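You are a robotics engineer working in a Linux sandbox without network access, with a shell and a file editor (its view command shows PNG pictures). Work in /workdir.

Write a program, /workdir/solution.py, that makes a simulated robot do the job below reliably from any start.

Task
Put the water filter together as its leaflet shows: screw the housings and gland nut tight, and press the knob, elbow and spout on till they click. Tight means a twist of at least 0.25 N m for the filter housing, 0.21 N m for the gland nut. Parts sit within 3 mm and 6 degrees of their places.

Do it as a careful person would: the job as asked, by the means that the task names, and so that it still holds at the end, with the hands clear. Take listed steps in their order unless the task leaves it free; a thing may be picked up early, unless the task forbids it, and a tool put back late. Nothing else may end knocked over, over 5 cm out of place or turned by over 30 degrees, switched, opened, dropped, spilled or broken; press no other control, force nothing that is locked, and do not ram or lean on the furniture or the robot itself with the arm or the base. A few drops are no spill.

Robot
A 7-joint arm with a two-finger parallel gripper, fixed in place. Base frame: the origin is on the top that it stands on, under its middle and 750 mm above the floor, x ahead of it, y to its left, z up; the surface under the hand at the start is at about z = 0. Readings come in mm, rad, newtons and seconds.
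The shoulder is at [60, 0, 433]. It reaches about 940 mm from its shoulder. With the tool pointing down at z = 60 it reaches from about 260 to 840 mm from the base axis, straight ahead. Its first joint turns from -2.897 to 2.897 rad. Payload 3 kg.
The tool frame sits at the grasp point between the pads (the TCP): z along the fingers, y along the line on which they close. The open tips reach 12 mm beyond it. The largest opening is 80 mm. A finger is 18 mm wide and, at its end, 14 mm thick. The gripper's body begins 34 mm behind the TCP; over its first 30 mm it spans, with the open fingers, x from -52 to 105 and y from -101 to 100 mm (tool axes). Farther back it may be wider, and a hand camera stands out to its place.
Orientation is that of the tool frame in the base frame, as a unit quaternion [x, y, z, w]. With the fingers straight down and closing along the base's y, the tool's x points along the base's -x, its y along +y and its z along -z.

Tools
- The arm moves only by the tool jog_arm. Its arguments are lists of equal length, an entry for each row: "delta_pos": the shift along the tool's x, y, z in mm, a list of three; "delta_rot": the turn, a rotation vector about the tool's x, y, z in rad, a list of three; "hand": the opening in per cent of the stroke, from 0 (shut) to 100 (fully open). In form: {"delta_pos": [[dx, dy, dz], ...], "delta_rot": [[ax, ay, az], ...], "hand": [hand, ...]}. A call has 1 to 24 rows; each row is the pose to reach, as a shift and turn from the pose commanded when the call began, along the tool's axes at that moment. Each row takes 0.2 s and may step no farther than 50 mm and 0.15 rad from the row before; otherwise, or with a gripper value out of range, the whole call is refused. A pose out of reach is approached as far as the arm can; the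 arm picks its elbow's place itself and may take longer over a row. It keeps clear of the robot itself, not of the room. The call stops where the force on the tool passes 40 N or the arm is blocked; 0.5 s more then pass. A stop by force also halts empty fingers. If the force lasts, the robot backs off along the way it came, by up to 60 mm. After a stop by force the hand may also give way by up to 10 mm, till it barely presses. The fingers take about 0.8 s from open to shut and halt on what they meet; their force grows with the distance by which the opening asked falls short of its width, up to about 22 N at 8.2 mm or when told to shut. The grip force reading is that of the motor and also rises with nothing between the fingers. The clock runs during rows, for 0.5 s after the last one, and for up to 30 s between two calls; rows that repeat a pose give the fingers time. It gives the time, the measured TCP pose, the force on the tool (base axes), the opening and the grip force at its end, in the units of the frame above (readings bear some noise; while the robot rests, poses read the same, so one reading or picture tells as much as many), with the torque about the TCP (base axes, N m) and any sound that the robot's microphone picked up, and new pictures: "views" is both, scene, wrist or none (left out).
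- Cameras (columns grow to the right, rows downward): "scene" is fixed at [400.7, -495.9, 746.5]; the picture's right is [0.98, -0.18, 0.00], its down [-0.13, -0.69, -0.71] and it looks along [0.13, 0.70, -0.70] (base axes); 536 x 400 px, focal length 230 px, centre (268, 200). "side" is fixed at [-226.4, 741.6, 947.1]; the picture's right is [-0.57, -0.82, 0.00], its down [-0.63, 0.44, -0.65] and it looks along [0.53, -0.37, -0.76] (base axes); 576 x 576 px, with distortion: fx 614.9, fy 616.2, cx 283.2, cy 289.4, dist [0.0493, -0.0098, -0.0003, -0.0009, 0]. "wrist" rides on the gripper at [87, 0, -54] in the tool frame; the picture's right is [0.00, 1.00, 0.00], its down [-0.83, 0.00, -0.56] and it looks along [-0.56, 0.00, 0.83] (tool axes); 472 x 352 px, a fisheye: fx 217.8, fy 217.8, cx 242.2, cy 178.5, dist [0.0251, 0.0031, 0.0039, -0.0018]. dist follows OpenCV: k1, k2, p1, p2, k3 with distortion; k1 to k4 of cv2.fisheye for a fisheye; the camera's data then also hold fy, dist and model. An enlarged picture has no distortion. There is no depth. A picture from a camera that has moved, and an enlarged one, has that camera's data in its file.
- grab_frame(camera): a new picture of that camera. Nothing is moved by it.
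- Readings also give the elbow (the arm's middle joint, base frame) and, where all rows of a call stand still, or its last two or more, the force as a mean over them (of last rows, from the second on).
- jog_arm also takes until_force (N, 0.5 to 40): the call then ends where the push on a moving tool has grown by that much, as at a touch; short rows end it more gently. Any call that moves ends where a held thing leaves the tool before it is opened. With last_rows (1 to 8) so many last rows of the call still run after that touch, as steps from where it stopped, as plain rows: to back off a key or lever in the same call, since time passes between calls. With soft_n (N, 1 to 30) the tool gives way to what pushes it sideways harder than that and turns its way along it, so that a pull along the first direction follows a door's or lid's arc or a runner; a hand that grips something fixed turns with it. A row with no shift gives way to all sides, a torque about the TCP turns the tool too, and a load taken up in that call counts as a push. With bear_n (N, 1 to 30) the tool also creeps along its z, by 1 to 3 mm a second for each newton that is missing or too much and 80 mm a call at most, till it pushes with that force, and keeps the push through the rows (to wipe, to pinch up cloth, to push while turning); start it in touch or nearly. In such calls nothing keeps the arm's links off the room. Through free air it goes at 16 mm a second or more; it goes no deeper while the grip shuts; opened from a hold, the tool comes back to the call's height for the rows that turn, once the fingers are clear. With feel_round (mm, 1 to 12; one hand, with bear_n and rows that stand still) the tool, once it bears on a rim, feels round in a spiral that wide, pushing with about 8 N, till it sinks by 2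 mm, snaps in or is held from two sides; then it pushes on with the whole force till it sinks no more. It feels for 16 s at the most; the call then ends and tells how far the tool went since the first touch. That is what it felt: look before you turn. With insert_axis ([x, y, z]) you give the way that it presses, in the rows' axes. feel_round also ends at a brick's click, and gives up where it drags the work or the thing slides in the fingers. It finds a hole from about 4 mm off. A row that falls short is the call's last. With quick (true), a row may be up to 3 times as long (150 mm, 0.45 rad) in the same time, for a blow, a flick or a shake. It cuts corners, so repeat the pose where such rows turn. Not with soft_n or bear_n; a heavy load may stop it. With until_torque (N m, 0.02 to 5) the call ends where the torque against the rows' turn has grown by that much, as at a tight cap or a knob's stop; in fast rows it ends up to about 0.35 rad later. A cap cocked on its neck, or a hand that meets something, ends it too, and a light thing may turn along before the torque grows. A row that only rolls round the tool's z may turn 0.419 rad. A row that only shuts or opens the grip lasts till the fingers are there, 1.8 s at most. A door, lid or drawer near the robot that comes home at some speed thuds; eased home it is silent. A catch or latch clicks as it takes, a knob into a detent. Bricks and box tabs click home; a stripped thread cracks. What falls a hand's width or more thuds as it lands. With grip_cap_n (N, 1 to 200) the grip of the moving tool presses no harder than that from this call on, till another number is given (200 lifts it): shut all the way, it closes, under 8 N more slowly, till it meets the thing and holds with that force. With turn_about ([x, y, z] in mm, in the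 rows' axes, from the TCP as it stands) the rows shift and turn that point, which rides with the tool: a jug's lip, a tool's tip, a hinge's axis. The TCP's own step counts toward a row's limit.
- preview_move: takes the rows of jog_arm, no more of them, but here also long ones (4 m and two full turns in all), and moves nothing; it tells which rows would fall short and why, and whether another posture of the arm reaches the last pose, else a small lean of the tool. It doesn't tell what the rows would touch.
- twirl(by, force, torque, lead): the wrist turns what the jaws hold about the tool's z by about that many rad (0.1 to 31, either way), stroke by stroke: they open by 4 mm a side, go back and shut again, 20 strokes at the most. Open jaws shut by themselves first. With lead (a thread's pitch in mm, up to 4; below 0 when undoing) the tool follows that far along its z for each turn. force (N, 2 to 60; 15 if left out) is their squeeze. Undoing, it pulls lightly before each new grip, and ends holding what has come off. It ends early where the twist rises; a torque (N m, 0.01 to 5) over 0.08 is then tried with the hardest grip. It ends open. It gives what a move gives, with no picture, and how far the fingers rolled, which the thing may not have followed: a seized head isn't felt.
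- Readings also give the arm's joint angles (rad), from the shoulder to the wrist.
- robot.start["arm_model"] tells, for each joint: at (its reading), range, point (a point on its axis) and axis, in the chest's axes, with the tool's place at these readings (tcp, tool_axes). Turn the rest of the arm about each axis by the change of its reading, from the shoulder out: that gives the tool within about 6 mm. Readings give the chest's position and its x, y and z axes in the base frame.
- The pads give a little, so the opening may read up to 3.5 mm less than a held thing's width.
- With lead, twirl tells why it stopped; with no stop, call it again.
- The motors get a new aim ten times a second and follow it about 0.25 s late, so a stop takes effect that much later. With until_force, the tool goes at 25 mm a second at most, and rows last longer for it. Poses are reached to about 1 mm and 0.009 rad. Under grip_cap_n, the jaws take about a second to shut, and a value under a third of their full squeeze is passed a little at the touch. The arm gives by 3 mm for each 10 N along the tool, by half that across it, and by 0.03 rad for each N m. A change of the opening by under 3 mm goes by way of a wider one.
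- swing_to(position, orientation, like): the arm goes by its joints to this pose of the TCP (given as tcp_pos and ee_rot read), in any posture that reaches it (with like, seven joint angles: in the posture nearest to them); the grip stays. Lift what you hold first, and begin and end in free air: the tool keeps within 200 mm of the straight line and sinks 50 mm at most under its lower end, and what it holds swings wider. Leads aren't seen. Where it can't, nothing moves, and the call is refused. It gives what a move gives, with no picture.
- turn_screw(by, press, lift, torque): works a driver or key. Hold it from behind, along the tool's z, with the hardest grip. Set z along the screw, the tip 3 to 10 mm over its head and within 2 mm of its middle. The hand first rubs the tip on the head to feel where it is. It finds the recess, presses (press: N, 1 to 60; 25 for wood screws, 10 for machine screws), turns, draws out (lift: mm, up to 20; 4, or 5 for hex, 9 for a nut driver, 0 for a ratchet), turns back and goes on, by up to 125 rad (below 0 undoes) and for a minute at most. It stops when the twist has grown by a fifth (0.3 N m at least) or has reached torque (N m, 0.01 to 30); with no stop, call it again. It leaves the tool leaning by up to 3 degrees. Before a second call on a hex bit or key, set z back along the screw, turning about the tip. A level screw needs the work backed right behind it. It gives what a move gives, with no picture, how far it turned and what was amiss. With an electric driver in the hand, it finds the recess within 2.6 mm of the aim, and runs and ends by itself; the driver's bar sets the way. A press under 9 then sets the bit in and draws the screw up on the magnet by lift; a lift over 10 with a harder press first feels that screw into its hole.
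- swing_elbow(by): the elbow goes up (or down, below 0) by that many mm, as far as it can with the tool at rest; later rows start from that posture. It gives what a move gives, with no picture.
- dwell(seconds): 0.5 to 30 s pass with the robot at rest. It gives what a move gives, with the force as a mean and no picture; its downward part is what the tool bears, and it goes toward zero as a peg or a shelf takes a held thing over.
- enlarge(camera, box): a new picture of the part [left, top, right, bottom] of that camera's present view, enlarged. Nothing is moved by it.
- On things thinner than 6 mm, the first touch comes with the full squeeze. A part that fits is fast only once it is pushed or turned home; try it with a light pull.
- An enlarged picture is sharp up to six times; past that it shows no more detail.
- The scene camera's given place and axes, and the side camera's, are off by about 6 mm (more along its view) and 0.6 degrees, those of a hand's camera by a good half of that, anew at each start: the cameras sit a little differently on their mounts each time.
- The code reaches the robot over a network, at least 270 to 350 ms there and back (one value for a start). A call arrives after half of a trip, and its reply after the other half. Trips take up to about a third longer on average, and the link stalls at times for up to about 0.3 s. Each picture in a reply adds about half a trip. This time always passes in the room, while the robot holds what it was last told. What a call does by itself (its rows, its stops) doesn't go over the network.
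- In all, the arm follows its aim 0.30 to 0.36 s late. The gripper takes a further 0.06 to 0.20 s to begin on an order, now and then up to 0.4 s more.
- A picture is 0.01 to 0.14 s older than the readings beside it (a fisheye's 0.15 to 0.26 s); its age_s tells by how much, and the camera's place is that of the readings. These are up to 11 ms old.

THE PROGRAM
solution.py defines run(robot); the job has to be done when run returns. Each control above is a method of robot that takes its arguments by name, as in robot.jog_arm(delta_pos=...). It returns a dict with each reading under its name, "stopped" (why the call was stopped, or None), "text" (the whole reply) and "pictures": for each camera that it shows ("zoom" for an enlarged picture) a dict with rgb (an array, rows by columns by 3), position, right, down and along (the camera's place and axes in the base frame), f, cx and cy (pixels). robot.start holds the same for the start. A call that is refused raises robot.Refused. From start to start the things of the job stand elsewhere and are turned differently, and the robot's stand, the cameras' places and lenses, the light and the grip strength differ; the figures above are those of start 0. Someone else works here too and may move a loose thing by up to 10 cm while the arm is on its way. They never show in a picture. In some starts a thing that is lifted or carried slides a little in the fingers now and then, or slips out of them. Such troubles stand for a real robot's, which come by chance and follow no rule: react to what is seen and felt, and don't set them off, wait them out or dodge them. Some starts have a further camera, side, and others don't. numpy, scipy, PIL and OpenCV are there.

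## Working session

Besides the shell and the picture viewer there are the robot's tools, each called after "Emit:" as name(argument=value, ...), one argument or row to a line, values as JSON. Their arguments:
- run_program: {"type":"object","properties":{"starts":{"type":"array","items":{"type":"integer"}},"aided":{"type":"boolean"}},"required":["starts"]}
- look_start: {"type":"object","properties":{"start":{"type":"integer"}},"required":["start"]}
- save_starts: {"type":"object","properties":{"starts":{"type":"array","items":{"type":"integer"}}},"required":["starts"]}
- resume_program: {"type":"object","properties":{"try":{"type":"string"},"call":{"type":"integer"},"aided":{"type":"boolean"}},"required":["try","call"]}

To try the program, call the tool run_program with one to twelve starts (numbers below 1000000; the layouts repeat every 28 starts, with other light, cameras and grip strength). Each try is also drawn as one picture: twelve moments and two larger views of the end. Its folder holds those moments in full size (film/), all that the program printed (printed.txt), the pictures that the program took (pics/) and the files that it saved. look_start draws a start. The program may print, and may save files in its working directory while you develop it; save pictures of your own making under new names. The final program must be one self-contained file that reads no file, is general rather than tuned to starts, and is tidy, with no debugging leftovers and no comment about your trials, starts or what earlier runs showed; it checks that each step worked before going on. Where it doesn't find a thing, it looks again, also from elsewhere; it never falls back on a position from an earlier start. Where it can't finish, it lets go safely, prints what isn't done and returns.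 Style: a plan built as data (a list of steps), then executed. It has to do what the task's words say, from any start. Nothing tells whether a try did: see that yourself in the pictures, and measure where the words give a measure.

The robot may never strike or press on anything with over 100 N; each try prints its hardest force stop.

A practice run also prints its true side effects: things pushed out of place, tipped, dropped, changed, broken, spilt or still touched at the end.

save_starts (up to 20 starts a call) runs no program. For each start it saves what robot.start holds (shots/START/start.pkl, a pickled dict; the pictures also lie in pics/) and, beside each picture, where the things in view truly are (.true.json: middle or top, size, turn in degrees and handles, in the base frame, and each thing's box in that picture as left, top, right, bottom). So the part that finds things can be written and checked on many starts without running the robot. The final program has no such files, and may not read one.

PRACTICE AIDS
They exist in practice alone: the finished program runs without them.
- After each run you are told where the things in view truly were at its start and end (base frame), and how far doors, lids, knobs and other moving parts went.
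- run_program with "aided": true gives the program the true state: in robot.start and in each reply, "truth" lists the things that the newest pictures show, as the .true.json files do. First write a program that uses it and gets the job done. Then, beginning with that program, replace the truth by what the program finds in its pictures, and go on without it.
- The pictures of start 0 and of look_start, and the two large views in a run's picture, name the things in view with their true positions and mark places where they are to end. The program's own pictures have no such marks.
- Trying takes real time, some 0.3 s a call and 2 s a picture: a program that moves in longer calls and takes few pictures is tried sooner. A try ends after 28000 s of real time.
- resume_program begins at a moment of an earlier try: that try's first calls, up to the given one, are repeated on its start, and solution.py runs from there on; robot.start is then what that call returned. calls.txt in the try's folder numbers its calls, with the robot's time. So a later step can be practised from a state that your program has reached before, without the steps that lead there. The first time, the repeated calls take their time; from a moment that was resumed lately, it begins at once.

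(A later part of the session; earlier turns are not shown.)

```bash
cd /workdir && cat src/30_parts.py src/40_arm.py src/90_plan.py
```

```text
# ---------------------------------------------------------------- the kit and the room

@dataclass
class Mark:
    """A round spot of colour that a thing shows, the points at which it may be centred, and what is around it."""
    colour: str
    radius: float
    points: list
    around: str = "wood"


@dataclass
class Hold:
    """A way to hold a part: the tool's pose in the part's frame, the width held, and how awkward it is."""
    tool: np.ndarray
    width: float
    cost: float


@dataclass(eq=False)
class Kind:
    """A kind of thing, with its foot at the origin and z up, as it sits when it is on."""
    solids: list          # the room that it takes up
    shape: list           # its edges and colours
    marks: list
    rests: np.ndarray     # how it can rest on a level surface
    holds: list = ()
    symmetric: bool = True

    def __post_init__(self):
        self.outline = Outline(self.shape)
        self.balls = np.concatenate([fill(solid) for solid in self.solids])
        centres, radii = self.balls[:, :3], self.balls[:, 3:]
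        self.middle = ((centres - radii).min(0) + (centres + radii).max(0)) / 2
        self.size = (np.linalg.norm(centres - self.middle, axis=-1) + radii[:, 0]).max()
        self.spins = headings(36 if self.symmetric else 1)
        self.holds = sorted((hold for hold in self.holds if self.clears_palm(hold)), key=lambda hold: hold.cost)

    def loaded(self, riders):
        """The same with other things on it, given as (kind, pose)."""
        return replace(self, shape=self.shape + [solid.moved(pose) for kind, pose in riders for solid in kind.shape])

    def clears_palm(self, hold):
        return clearance(apply(hold.tool[None], HAND_BALLS[:, :3]), HAND_BALLS[:, 3], self.solids)[0] > 1


def holds(width, height, leans, cost=0.0, out=0.0, yaws=(0,), frame=np.eye(4)):
    """Holds that close square to the z axis of a frame of the part, and lean to either side of it (degrees).
    The TCP is `out` from the axis on the side of the lean, so that the tips clear the table under a lying part."""
    return [Hold(frame @ shift(0, 0, height) @ turn(Z, yaw * DEG) @ shift(side * out, 0, 0) @ turn(Y, side * lean * DEG) @ DOWN,
                 width, cost + lean / 10)
            for lean in leans for side in ((1, -1) if lean else (1,)) for yaw in yaws]


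def fill(solid):
    """Spheres (x, y, z, radius) that roughly fill a solid."""
    radius, _, half = solid.half
    r = min(radius, half, 9.0)
    count = 1 if radius - r < 0.5 else 12
    ring = [((radius - r) * math.cos(a), (radius - r) * math.sin(a)) for a in np.arange(count) * math.tau / count]
    centres = [(x, y, z) for x, y in ring for z in np.linspace(r - half, half - r, int((half - r) / r + 1.9))]
    return np.column_stack([apply(solid.pose, centres), np.full(len(centres), r)])


def on_axis(*heights):
    return np.outer(heights, Z)


def headings(count):
    return turn(Z, np.arange(count) * math.tau / count)


def lying(height, sides=(1,)):
    """Poses on the side, with the axis at that height, in all headings."""
    return np.concatenate([headings(20) @ shift(0, 0, height) @ turn(X, side * math.pi / 2) for side in sides])


def standing_or_lying(radius):
    return np.concatenate([headings(1), lying(radius)])


def cartridge(colour):
    return Kind([post(0, 85, 17.7)],
                [post(81, 85, 17.7, "grey"), post(4, 81, 16.8, colour), post(0, 4, 17.7), disc(85, 5.3)],
                [Mark("grey", 17, on_axis(85, 70)), Mark(colour, 16, on_axis(25, 43))], standing_or_lying(17.7),
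                holds(33.6, 68, (0, 15, 30)) + holds(33.6, 68, (45, 60), 4) + holds(33.6, 43, (90,), 4))


def spout():
    arc = [(32.4 * (1 - math.cos(a)), 0, 115.85 + 32.4 * math.sin(a)) for a in np.linspace(0, math.pi, 13)]
    line = [(0, 0, 0), *arc, (64.8, 0, 87)]
    coarse = [line[0], *arc[::3], line[-1]]
    return Kind([rod(a, b, 5.5) for a, b in zip(coarse, coarse[1:])],
                [rod(a, b, 5, "chrome" if min(a[2], b[2]) > 120 else None, a is line[0]) for a, b in zip(line, line[1:])],
                [Mark("chrome", 6, arc[::3])], lying(5, (-1, 1)),
                holds(10, 125, (0, 15, 30), yaws=(0, 180), frame=shift(1.5, 0, 0)) + holds(10, 75, (50, 65), 6, 10.3, (90, 270)), symmetric=False)


def elbow():
    solids = [post(16.5, 40, 8, "grey"), post(0, 16.5, 5, "grey"), rod((0, 0, 30.5), (22.6, 0, 30.5), 7.5, "grey"),
              rod((22.6, 0, 30.5), (25, 0, 30.5), 5.9, "blue")]
    over_all, level = shift(8.5, 0, 0), turn(Y, math.pi / 2)
    upright = holds(16, 33, (0, 15, 25, 35), yaws=(0, 180), frame=shift(2, 0, 0))
    slanting = holds(33, 32.3, (35, 45, 55), 4, 7.3, (90, 270), over_all)
    flat = [hold for width, height, frame in ((33, 30.5, over_all), (40, 0, shift(0, 0, 20) @ level))
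            for leans, out, cost in (((90,), 5.2, 0), ((90,), 8.2, 4), ((65, 115), 7.2, 3))
            for hold in holds(width, height, leans, cost, out, (90, 270), frame)]
    return Kind(solids, solids, [Mark("grey", 10, [(3, 0, 28)])], lying(8, (-1, 1)), upright + slanting + flat, symmetric=False)


RING = Kind([post(0, 4, 27.5)], [post(0, 4, 27.5, "red"), disc(4, 22.5)], [Mark("red", 27, on_axis(4))], headings(1),
            holds(55, 10.7, (0,)) + holds(55, 11.3, (15,), 1) + holds(55, 12.5, (30,), 1) + holds(55, 12.6, (0,), 5))
HOUSING = Kind([post(0, 116, 27.6), post(116, 120, 24)],
               [post(105, 115.6, 27.3, "blue"), disc(120, 23.5, "blue"), post(19, 105, 26.4), post(0, 19, 27.6, "blue")],
               [Mark("blue", 27, on_axis(120, 105, 90, 75, 60, 45, 30, 15))], standing_or_lying(27.6),
               holds(54.6, 104, (0, 15)) + holds(54.6, 106, (30, 45, 60), 4, 3) + holds(52.8, 60, (90,), 4))
SPINDLE = Kind([post(0, 18, 7), post(18, 44, 3.5)], [post(0, 18, 7, "brass"), post(18, 44, 3.5, "brass")],
               [Mark("brass", 7, on_axis(10, 18))], standing_or_lying(7),
               holds(7, 37, (0, 16, 30)) + holds(7, 38, (45, 60), 4, 8.5) + holds(14, 12, (90,), 4, 6.5))
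NUT = Kind([post(0, 14, 15.5)], [disc(14, 15.3, "chrome"), post(0, 14, 15.3), disc(14, 4)],
           [Mark("chrome", 15, on_axis(13))], standing_or_lying(15.5),
           holds(30.6, 15, (0, 12, 20, 30)) + holds(30.6, 15, (42,), 2) + holds(30.6, 15, (50, 60), 4) + holds(30.6, 10, (50,), 6) + holds(30.6, 7, (90,), 4))
KNOB = Kind([post(0, 19, 14)], [post(0, 15.5, 14, "blue"), disc(19, 11.2, "blue")],
            [Mark("blue", 14, on_axis(12))], standing_or_lying(14),
            holds(28, 15.5, (0, 16, 30)) + holds(28, 12, (45, 60), 4, 1.5) + holds(28, 9, (90,), 4))
ELBOW, SPOUT = elbow(), spout()

BASE_TOP = 32.0
BOSSES = [(-100.0, 0.0), (-18.0, 0.0), (64.0, 0.0)]
INLET, VALVE, OUTLET = (-162.0, 0.0), (140.0, -26.0), (140.0, 30.0)
BASE_SOLIDS = ([post(48.5, 64, 5.3, "blue", at) for at in BOSSES]
               + [post(32, 48, 9.75, "blue", INLET), box((-185, 185), (-55, 55), (0, BASE_TOP), "grey", 4),
                  post(32, 50.5, 10.7, "grey", VALVE), post(32, 50.5, 9.6, "grey", OUTLET)]
               + [post(32, 48.5, 22, "grey", at) for at in BOSSES])
BASE_SHAPE = ([post(48.5, 62, 5.3, "blue", at) for at in BOSSES] + BASE_SOLIDS[3:7] + [post(32, 47, 22, "grey", at) for at in BOSSES]
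              + [disc(48, 5.3, at=INLET)])
BASE = Kind(BASE_SOLIDS, BASE_SHAPE, [Mark("blue", 5.3, [(*at, 56) for at in BOSSES[:2]], "grey")], headings(72), symmetric=False)

RING_STANDS, ELBOW_HOLDER, SPOUT_HOLDER = [(-80, -82), (0, -82), (80, -82)], (-60, 83), (75, 83)
BOARD_SOLIDS = [box((-115, 115), (-117.5, 117.5), (0, 10), "brown", 1), post(10, 26, 11, "brown", ELBOW_HOLDER),
                post(10, 18, 13.9, "brown", (-74, 3.5)), post(10, 44, 13, "brown", SPOUT_HOLDER)]
BOARD = Kind(BOARD_SOLIDS + [post(10, 18, 27, at=at) for at in RING_STANDS],
             BOARD_SOLIDS + [disc(26, 5.3, at=ELBOW_HOLDER)],
             [Mark("red", 27, [(*at, 22) for at in RING_STANDS[:2]])], headings(72), symmetric=False)
BOARD_SPOTS = [(x, y, 10) for x in (-15, 25, 65) for y in (-15, 15)]
HOLDERS = {RING: [shift(*at, 18) for at in RING_STANDS], SPOUT: [shift(*SPOUT_HOLDER, 10) @ turn(Z, math.pi)]}
FULL_BOARD = BOARD.loaded([(RING, pose) for pose in HOLDERS[RING]])

LEAFLET_FACE = shift(0, -96, 0) @ turn(X, -30 * DEG)
LEAFLET = Kind([box((-212, 212), (-2, 60), (0, 307)).moved(LEAFLET_FACE), box((-212, 212), (-96, 98), (0, 4))],
               [box((-210, 210), (0, 3), (0, 305), "grey").moved(LEAFLET_FACE)], [], headings(1), symmetric=False)
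TABLE = box((-2000, 2000), (-2000, 2000), (-100, 0))
WALL = box((-2000, 2000), (420, 600), (0, 2000))


@dataclass(eq=False)
class Thing:
    name: str
    kind: Kind
    pose: np.ndarray = None
    score: float = 0.0    # how well the last pictures bore the pose out
    on: "Thing" = None    # what it has been put on, and moves with

    @property
    def middle(self):
        return apply(self.pose, self.kind.middle)

    def solids(self):
        return [] if self.pose is None else [solid.moved(self.pose) for solid in self.kind.solids]


# ---------------------------------------------------------------- driving the arm

class Arm:
    """The robot's controls in terms of poses. `pose` is the measured one, `aim` the commanded one."""

    def __init__(self, robot):
        self.robot, self.opening, self.sounds = robot, STROKE, []
        self.read(robot.start)

    def listen(self, reply):
        self.sounds += [line for line in reply.get("text", "").splitlines() if line.startswith("heard")]

    def read(self, reply):
        self.listen(reply)
        self.pose = shift(reply["tcp_pos"])
        self.pose[:3, :3] = Rotation.from_quat(reply["ee_rot"]).as_matrix()
        self.aim = self.pose
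        self.joints = np.array(reply["joint angles"], float)
        self.force, self.moment = np.array(reply["wrist_force"], float), np.array(reply["moment"], float)
        self.gap, self.stopped, self.text = reply["finger_gap"], reply.get("stopped") or "", reply.get("text", "")

    def jog(self, poses, openings=None, **options):
        """Pass through the poses, a row for each; tells whether all of them were run."""
        openings = np.minimum(openings or [self.opening] * len(poses), STROKE)
        for first in range(0, len(poses), 24):
            origin, hands = self.aim, openings[first:first + 24]
            rows = inverse(origin) @ np.array(poses[first:first + 24])
            shifts, turns = rows[:, :3, 3].round(1), rotvec(rows).round(3)
            batch = origin @ shift(shifts) @ turn(turns)
            self.read(self.robot.jog_arm(delta_pos=shifts.tolist(), delta_rot=turns.tolist(),
                                         hand=(100 * hands / STROKE).tolist(), **options))
            self.opening = float(hands[-1])
            if self.stopped or "out of reach" in self.text:
                if "row's line" in self.text:
                    way = np.concatenate([blend(a, b, np.linspace(0, 1, 60)) for a, b in zip([origin, *batch], batch)])
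                    self.aim = way[np.argmin(apart(way, self.pose))]
                return False
            if "bear_n" not in options:
                self.aim = batch[-1]
        return True

    def line(self, target, pace=25.0, rest=0, **options):
        """Go straight to a pose at `pace` mm a row, and rest there for some rows."""
        return self.jog(stride(self.aim, target, pace) + [target] * rest, **options)

    def fingers(self, opening):
        self.jog([self.aim], [opening])

    def swing(self, joints):
        """Go to a posture along a straight line of the joints; tells whether it got there."""
        tool = link_frames(joints)[7]
        try:
            self.read(self.robot.swing_to(position=tool[:3, 3].tolist(), like=joints.tolist(),
                                          orientation=Rotation.from_matrix(tool[:3, :3]).as_quat().tolist()))
        except self.robot.Refused:
            return self.jog(stride(self.aim, self.pose) + list(rows_along(self.joints, [joints])))
        if not self.stopped:
            self.aim = tool
        return not self.stopped


def stride(start, goal, pace=25.0):
    """Rows on the straight way between two poses."""
    step = inverse(start) @ goal
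    count = math.ceil(max(np.linalg.norm(step[:3, 3]) / pace, np.linalg.norm(rotvec(step)) / 0.12, 1))
    return list(blend(start, goal, np.arange(1, count + 1) / count))


# ---------------------------------------------------------------- the plan

@dataclass
class Step:
    text: str
    action: object
    part: str
    kind: Kind
    seat: Seat
    options: dict = field(default_factory=dict)


def on_base(at, foot, entry, let_go=0.0, facing=0.0, play=4.5):
    """A seat on the base, from the heights of the part's foot: at the end, at the first touch, and when it is let go."""
    return Seat("base", shift(*at, foot) @ turn(Z, facing * DEG), entry - foot, max(let_go - foot, 0), play)


HOUSING_THREAD = Thread(9.5, 3.0, 0.25, 16, holds(54.6, 104, (0,)), (3.0, 1.6, 0.8))
NUT_THREAD = Thread(4.4, 1.45, 0.21, 32, holds(30.6, 12, (0, 12, 20, 28, 36)), (1.0, 0.7, 0.45, 0.25))
CARTRIDGES = [("white", "pale"), ("black", "black"), ("orange", "orange")]      # from the inlet end

PLAN = (
    [Step("lay it over its boss", Fitter.put_on, f"seal ring {k + 1}", RING, on_base(at, 32, 64, 36))
     for k, at in enumerate(BOSSES)]
    + [Step("stand it on its pin", Fitter.put_on, f"{name} cartridge", cartridge(colour), on_base(at, 48.5, 64))
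       for (name, colour), at in zip(CARTRIDGES, BOSSES)]
    + [Step("screw it tight", Fitter.screw_on, f"filter housing {k + 1}", HOUSING, on_base(at, 35.8, 133.5, 45.3, play=2.8),
            {"thread": HOUSING_THREAD}) for k, at in enumerate(BOSSES)]
    + [Step("stand it in the valve", Fitter.put_on, "valve spindle", SPINDLE, on_base(VALVE, 32, 50.5)),
       Step("screw it tight", Fitter.screw_on, "gland nut", NUT, on_base(VALVE, 39, 76, 43.4), {"thread": NUT_THREAD}),
       Step("press it on", Fitter.press_on, "valve knob", KNOB, on_base(VALVE, 64, 76)),
       Step("press it in", Fitter.press_on, "inlet elbow", ELBOW, on_base(INLET, 32, 48, facing=180)),
       Step("press it in", Fitter.press_on, "swivel spout", SPOUT, on_base(OUTLET, 32, 50.5, facing=-90))])
TRIES = 4


def free_the_hand(fitter):
    """Set down what is held, and lift the hand clear."""
    arm = fitter.arm
    try:
        if fitter.held:
            fitter.set_down(fitter.upright(fitter.held))
    except Trouble:
        if fitter.held:
            fitter.held.score = 0.0
            arm.line(up(-fitter.held.pose[2, 3], arm.aim), 4, until_force=4)
            fitter.let_go(LIFT)
    if arm.gap < STROKE - 2:
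        arm.fingers(arm.gap + ROOM_TO_OPEN)
    arm.line(up(max(190 - arm.aim[2, 3], 0), arm.aim), 12)


def carry_out(fitter, step, part):
    """Do a step; after a trouble, look at the base and the board anew and try again."""
    fitter.shunned.clear()
    for tried in range(1, TRIES + 1):
        try:
            for carrier in (fitter.room.base, fitter.room.board) if tried > 1 else ():
                fitter.scout.track_down(carrier)
            return step.action(fitter, part, step.seat, **step.options)
        except (Trouble, fitter.arm.robot.Refused) as trouble:
            print(f"{step.part}: {trouble}")
            free_the_hand(fitter)
    raise Trouble(f"the {step.part} has been tried {TRIES} times")


def run(robot):
    parts = [Thing(step.part, step.kind) for step in PLAN]
    fitter, done = Fitter(robot, parts), 0
    try:
        fitter.scout.take_stock()
        for step, part in zip(PLAN, parts):
            carry_out(fitter, step, part)
            done += 1
        free_the_hand(fitter)
    except (Trouble, robot.Refused) as trouble:
        print(f"Stopped: {trouble}")
    for step in PLAN[done:]:
        print(f"Not done: {step.part}, {step.text}")
```

```bash
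cd /workdir && cat src/50_planner.py src/70_grips.py
```

```text
# ---------------------------------------------------------------- planning postures and ways

LOW_CLUTTER = box((-2000, 2000), (-2000, 2000), (-500, 70))      # where unknown things may stand


@dataclass
class Station:
    """A short path of the tool, from where it works out to free air, with joints for each pose."""
    index: int
    poses: np.ndarray
    joints: np.ndarray
    cost: float


def posture_cost(q, solids, balls):
    """How cramped each posture is; infinite where it may not be taken."""
    cost = np.full(len(q), np.inf)
    valid = joint_room(q) > 0.03
    if valid.any():
        q = q[valid]
        room, own = arm_gaps(q, solids, balls)
        room = room.min(-1)
        tight = (6 * np.exp(-(room - 12) / 12) + 6 * np.exp(-(own - 7) / 10) + 4 * np.exp(-joint_room(q) / 0.12)
                 + 3 * np.exp(-(q[:, 3] - 0.6) / 0.2) + q[:, 2] ** 2 * (0.8 + 2 * np.exp(-np.abs(q[:, 1]) / 0.15)))
        cost[valid] = np.where((room > 12) & (own > 7), tight, np.inf)
    return cost


def hand_cost(poses, solids, gap):
    """How cramped the hand is at each pose; infinite where it would touch."""
    balls, body = hand_balls(gap), len(HAND_BALLS)
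    centres, solids = apply(poses, balls[:, :3]), solids + STAND[:2]
    back = gaps(centres[:, :body], balls[:body, 3], solids)
    tips = gaps(centres[:, body:], balls[body:, 3], solids)
    cost = (8 * np.exp(-(back - 3) / 5) + 3 * np.exp(-tips / 3)).sum(-1)
    return np.where((back.min(-1) > 3) & (tips.min(-1) > 0.3), cost, np.inf)


def stations(paths, solids, gap, extra=0.0, most=160):
    """The best ways for the arm to run any of the paths (n, k, 4, 4), cheapest first."""
    cost = np.zeros(len(paths)) + extra
    for poses in (paths[:, :1], paths):
        free = np.flatnonzero(np.isfinite(cost))
        if len(free):
            cost[free] += hand_cost(poses[free].reshape(-1, 4, 4), solids, gap).reshape(len(free), -1).max(-1) / 2
    free = np.flatnonzero(np.isfinite(cost))
    if not len(free):
        return []
    balls = hand_balls(gap)[::3]
    q, index = postures(paths[free, 0], int(np.clip(900 // len(free), 24, 120)))
    index = free[index]
    track, worst = q[:, None], posture_cost(q, solids, balls)
    for k in range(1, paths.shape[1] + 1):
        total = worst + cost[index]
        keep = np.argsort(total)[:min(np.isfinite(total).sum(), 4 * most if k < paths.shape[1] else most)]
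        track, worst, index = track[keep], worst[keep], index[keep]
        if k < paths.shape[1] and len(keep):
            track = np.concatenate([track, follow(track[:, -1], paths[index, k])[:, None]], 1)
            worst = np.maximum(worst, posture_cost(track[:, -1], solids, balls))
    return [Station(i, paths[i], joints, c + cost[i]) for i, joints, c in zip(index, track, worst)]


def travel(a, b):
    """A measure of the way between postures."""
    return np.linalg.norm(a - b, axis=-1)


def route(start, goal, solids, balls, rng):
    """Postures to pass through from start to goal, along straight lines of the joints; None if there are none."""
    def slack(q):
        hand = gaps(apply(link_frames(q)[:, 7], balls[:, :3]), balls[:, 3], solids + STAND[:2] + [LOW_CLUTTER])
        return np.column_stack([hand, *arm_gaps(q, solids, balls)])

    ends = np.array([start, goal])
    given = slack(ends) - 1.5
    wanted = np.append(np.full(given.shape[1] - 1, 28), 16)

    def clear(q):
        grown = given + 30 * travel(q[:, None], ends)[..., None]
        return (slack(q) > np.minimum(grown.min(1), wanted)).all(-1)

    def joined(a, b):
        q = np.linspace(a, b, int(travel(a, b) / 0.03) + 9)[1:]
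        return clear(q[4::8]).all() and clear(q).all()

    if joined(start, goal):
        return [goal]
    for spread in (0.35, 0.7, 1.2):
        share = np.clip(rng.uniform(-0.3, 1.3, (700, 1)), 0, 1)
        q = start + share * (goal - start) + rng.normal(0, spread, (700, 7)) * rng.uniform(0.2, 1, (700, 1))
        q = np.clip(q, LOW + 0.1, HIGH - 0.1)
        nodes = np.concatenate([ends, q[clear(q)][:160]])
        toll = 0.3 + np.maximum(link_frames(nodes)[:, 7, 2, 3] - 250, 0) / 250
        rest = 1.6 * travel(nodes, goal)
        queue, parent, tests = [(0.0, 0.0, 0, 0)], {}, 0
        while queue and tests < 500:
            _, spent, node, before = heapq.heappop(queue)
            tests += node not in parent
            if node in parent or (node and not joined(nodes[before], nodes[node])):
                continue
            parent[node] = before
            if node == 1:
                way = [1]
                while parent[way[0]]:
                    way.insert(0, parent[way[0]])
                return list(nodes[way])
            for other, cost in enumerate(spent + travel(nodes, nodes[node]) + toll):
                heapq.heappush(queue, (cost + rest[other], cost, other, node))
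    return None


def legs(start, goal):
    """Split a line of the joints into legs along which the tool keeps near its chord."""
    tool = link_frames(np.linspace(start, goal, 9))[:, 7, :3, 3]
    bow = np.linalg.norm(tool - np.linspace(tool[0], tool[-1], 9), axis=-1).max()
    if bow < 110 and tool[:, 2].min() > min(tool[0, 2], tool[-1, 2]) - 30:
        return [goal]
    middle = (start + goal) / 2
    return legs(start, middle) + legs(middle, goal)


def rows_along(start, way):
    """Tool poses, close enough to be rows, along the joint lines from start through the way."""
    q = np.concatenate([np.linspace(a, b, 40) for a, b in zip([start, *way], way)])
    poses = link_frames(q)[:, 7]
    steps = np.maximum(apart(poses[:-1], poses[1:], 250) / 30, np.abs(np.diff(q, axis=0)).max(-1) / 0.13)
    done = np.concatenate([[0], np.cumsum(steps)])
    marks = np.linspace(0, done[-1], int(done[-1]) + 2)[1:]
    return link_frames(np.stack([np.interp(marks, done, column) for column in q.T], -1))[:, 7]


@dataclass
class Carry:
    """Rows that take a held part from over one station to over another."""
    cost: float
    pick: Station
    rows: np.ndarray
    place: Station


def carrying(picks, place, solids, balls, rng):
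    """The best carry to a place from any of the picks, which differ only in the arm's posture; None if there is none.
    A jogged arm chooses its own elbow, so each posture is followed along the rows."""
    way = route(picks[0].joints[-1], place.joints[-1], solids, balls, rng)
    if way is None:
        return None
    rows, q = rows_along(picks[0].joints[-1], way), np.array([pick.joints[-1] for pick in picks])
    track = np.array([q := follow(q, pose) for pose in [*rows, *place.poses[::-1]]])
    cramp = posture_cost(track.reshape(-1, 7), solids, balls[::3]).reshape(len(track), -1)
    costs = (place.cost - posture_cost(place.joints, solids, balls[::3]).max() + cramp[len(rows):].max(0)
             + 0.5 * cramp[:len(rows)].max(0) + 0.05 * len(rows) + [pick.cost for pick in picks])
    return Carry(costs.min(), picks[costs.argmin()], rows, place) if np.isfinite(costs.min()) else None


def unlike(postures, costs, count):
    """The indices of the cheapest few postures that differ well from one another."""
    chosen, costs = [], np.array(costs, float)
    while len(chosen) < count and np.isfinite(costs).any():
        chosen.append(costs.argmin())
        costs[travel(postures, postures[chosen[-1]]) < 0.9] = np.inf
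    return chosen


# ---------------------------------------------------------------- choosing grips

ROOM_TO_OPEN = 13.0       # by how much the fingers open wider than the part
LIFT, HOVER = 75.0, 19.0


@dataclass
class Seat:
    """Where a part goes on the base or the board. Heights are counted from its final place there."""
    on: str
    pose: np.ndarray
    entry: float          # the height at which it may first touch
    let_go: float = 0.0   # the height at which the fingers leave it
    play: float = 4.5     # how far short of that it may seem to stop


STANDS = {ELBOW: Seat("board", shift(*ELBOW_HOLDER, 10), 16), SPOUT: Seat("board", shift(*SPOUT_HOLDER, 10), 34)}
ON_THE_TABLE = Seat("", np.eye(4), 0)


@dataclass
class Goal:
    """The poses that would do for a part in the hand, what each costs later on, and the seat that they are for."""
    poses: np.ndarray
    seat: Seat
    extra: np.ndarray = 0.0
    holds: list = None    # where the part's usual holds are not to be used

    @property
    def rise(self):
        return max(self.seat.entry - self.seat.let_go + HOVER, 60)


@dataclass
class Choice:
    cost: float
    hold: Hold
    pose: np.ndarray      # the part's pose, spun about its axis to suit the hold
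    carry: Carry
    goal: Goal


def up(height, pose):
    return shift(np.multiply.outer(height, Z)) @ pose


def ways_out(tools, rise, slant=0.0):
    """For tool poses (n, 4, 4): paths upward, square to the line on which the fingers close, or back along the fingers."""
    closing = tools[:, :3, 1]
    direction = unit((1 - slant) * (Z - closing[:, 2:] * closing) - slant * tools[:, :3, 2])
    return shift(direction[:, None] * np.linspace(0, rise, 4)[:, None]) @ tools[:, None]


def workable(tools, rise, solids, width, extra=0.0, slant=0.0):
    """The stations for those tool poses that point down and close nearly level."""
    slope = np.abs(tools[:, 2, 1])
    extra = extra + np.where((slope < 0.6) & (tools[:, 2, 2] < -0.35), 15 * slope, np.inf)
    return stations(ways_out(tools, rise, slant), solids, width + ROOM_TO_OPEN, extra)


def holds_as_it_lies(part, solids):
    """The best holds from above across any piece of the part that lies fairly level."""
    found, pieces = [], part.solids()
    leans = (turn(Y, np.arange(-24, 25, 12) * DEG)[:, None] @ DOWN @ headings(2)).reshape(-1, 4, 4)
    for piece in (piece for piece in pieces if abs(piece.pose[2, 2]) < 0.85):
        (radius, _, half), others = piece.half, [other for other in pieces if other is not piece]
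        places = shift([(x, 0, z) for x in np.arange(-half - 6, half + 7, 2 + half / 15) for z in np.arange(-4, 16, 1.5)])
        tools = (shift(piece.pose[:3, 3]) @ turn(Z, heading(piece.pose[:3, 2])) @ places[:, None] @ leans).reshape(-1, 4, 4)
        axis = apply(inverse(tools), apply(piece.pose, on_axis(*np.arange(-half, half))))
        covered = ((np.abs(axis[..., 0]) < 8) & (np.abs(axis[..., 2] - 2.5) < 7.5)).sum(-1)
        tools, covered = tools[covered > 2], covered[covered > 2]
        fingers = np.concatenate([hand_balls(2 * radius + gap)[len(HAND_BALLS):] for gap in (2, ROOM_TO_OPEN)])
        costs = 30 / covered + np.linalg.norm(tools[:, :3, 3] - part.middle, axis=-1) / 5 + 20 * (1 + tools[:, 2, 2])
        totals = costs + hand_cost(tools, solids, 2 * radius + ROOM_TO_OPEN)
        totals[clearance(apply(tools, fingers[:, :3]), fingers[:, 3], others) < 0] = np.inf
        found += [Hold(inverse(part.pose) @ tools[k], 2 * radius, costs[k]) for k in unlike(tools[:, :3, :3].reshape(-1, 9) * 4, totals, 6)]
    return sorted(found, key=lambda hold: hold.cost)


def loaded_hand(kind, grip, width):
    """Spheres that fill the hand and the part that it holds, in the tool frame."""
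    return np.concatenate([hand_balls(width), np.column_stack([apply(inverse(grip), kind.balls[:, :3]), kind.balls[:, 3]])])


def choose(part, goal, solids, toll, rng):
    """The best way to take the part up and carry it to the goal; None if there is none.
    `toll` gives what it costs to get the empty hand to postures."""
    def tolled(picks):
        return sorted((replace(pick, cost=pick.cost + toll(pick.joints[-1])) for pick in picks), key=lambda pick: pick.cost)

    options, best, poses = [], None, part.pose @ (part.kind.spins if goal.holds is None else headings(1))
    for hold in part.kind.holds if goal.holds is None else goal.holds:
        if sum(option[0] < hold.cost + 9 for option in options) > 3:
            break
        picks = workable(poses @ hold.tool, LIFT, solids, hold.width)
        if not picks and (part.kind not in STANDS or part.pose[2, 2] < 0.7):
            picks = workable(poses @ hold.tool, LIFT, solids, hold.width, 2.0, slant=1.0)
        places = picks and workable(goal.poses @ hold.tool, goal.rise, solids, hold.width, goal.extra)
        pairs = [(pick, place) for pick in tolled(picks)[:80] for place in places[:80]]
        if pairs:
            ends = np.array([[pick.joints[-1], place.joints[-1]] for pick, place in pairs])
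            costs = hold.cost + travel(ends[:, 0], ends[:, 1]) + [pick.cost + place.cost for pick, place in pairs]
            options += [(costs[k], hold, *pairs[k]) for k in unlike(ends.reshape(-1, 14), costs, 8)]
    for tried, (cost, hold, pick, place) in enumerate(sorted(options, key=lambda option: option[0])[:24]):
        if best and best.cost < cost + 2 + tried:
            break
        family = tolled(stations(pick.poses[None], solids, hold.width + ROOM_TO_OPEN))
        family = [pick] + [replace(other, index=pick.index) for other in family[::len(family) // 24 + 1]]
        carry = carrying(family, place, solids, loaded_hand(part.kind, hold.tool, hold.width), rng)
        if carry and (not best or hold.cost + carry.cost < best.cost):
            best = Choice(hold.cost + carry.cost, hold, poses[pick.index], carry, goal)
    return best


def onward_costs(part, rests, goal, solids):
    """For each pose at which the part could be set down: what it costs to take it from there to the goal."""
    costs = np.full(len(rests), np.inf)
    for hold in part.kind.holds:
        if costs.min() < hold.cost + 6:
            break
        places = workable(goal.poses @ hold.tool, goal.rise, solids, hold.width, goal.extra)
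        for station in places and workable(rests @ hold.tool, LIFT, solids, hold.width):
            costs[station.index] = min(costs[station.index], hold.cost + station.cost + places[0].cost)
    return costs


def choose_strokes(thread, pose, solids, toll):
    """The hold, the station and the angle of the strokes that turn a part best; None if there are none."""
    best = (np.inf, None)
    for span in thread.spans:
        for hold in thread.holds:
            if best[0] > hold.cost + 9 / span + 2:
                tools = pose @ headings(72)[:, None] @ turn(Z, np.linspace(0, span, 7)) @ hold.tool
                paths = np.concatenate([tools, ways_out(tools[:, -1], LIFT)[:, 1:]], 1)
                for station in stations(paths, solids, hold.width + 9, most=40):
                    cost = hold.cost + 9 / span + station.cost + toll(station.joints[-1])
                    best = min(best, (cost, (hold, station, span)), key=lambda pair: pair[0])
    return best[1]
```

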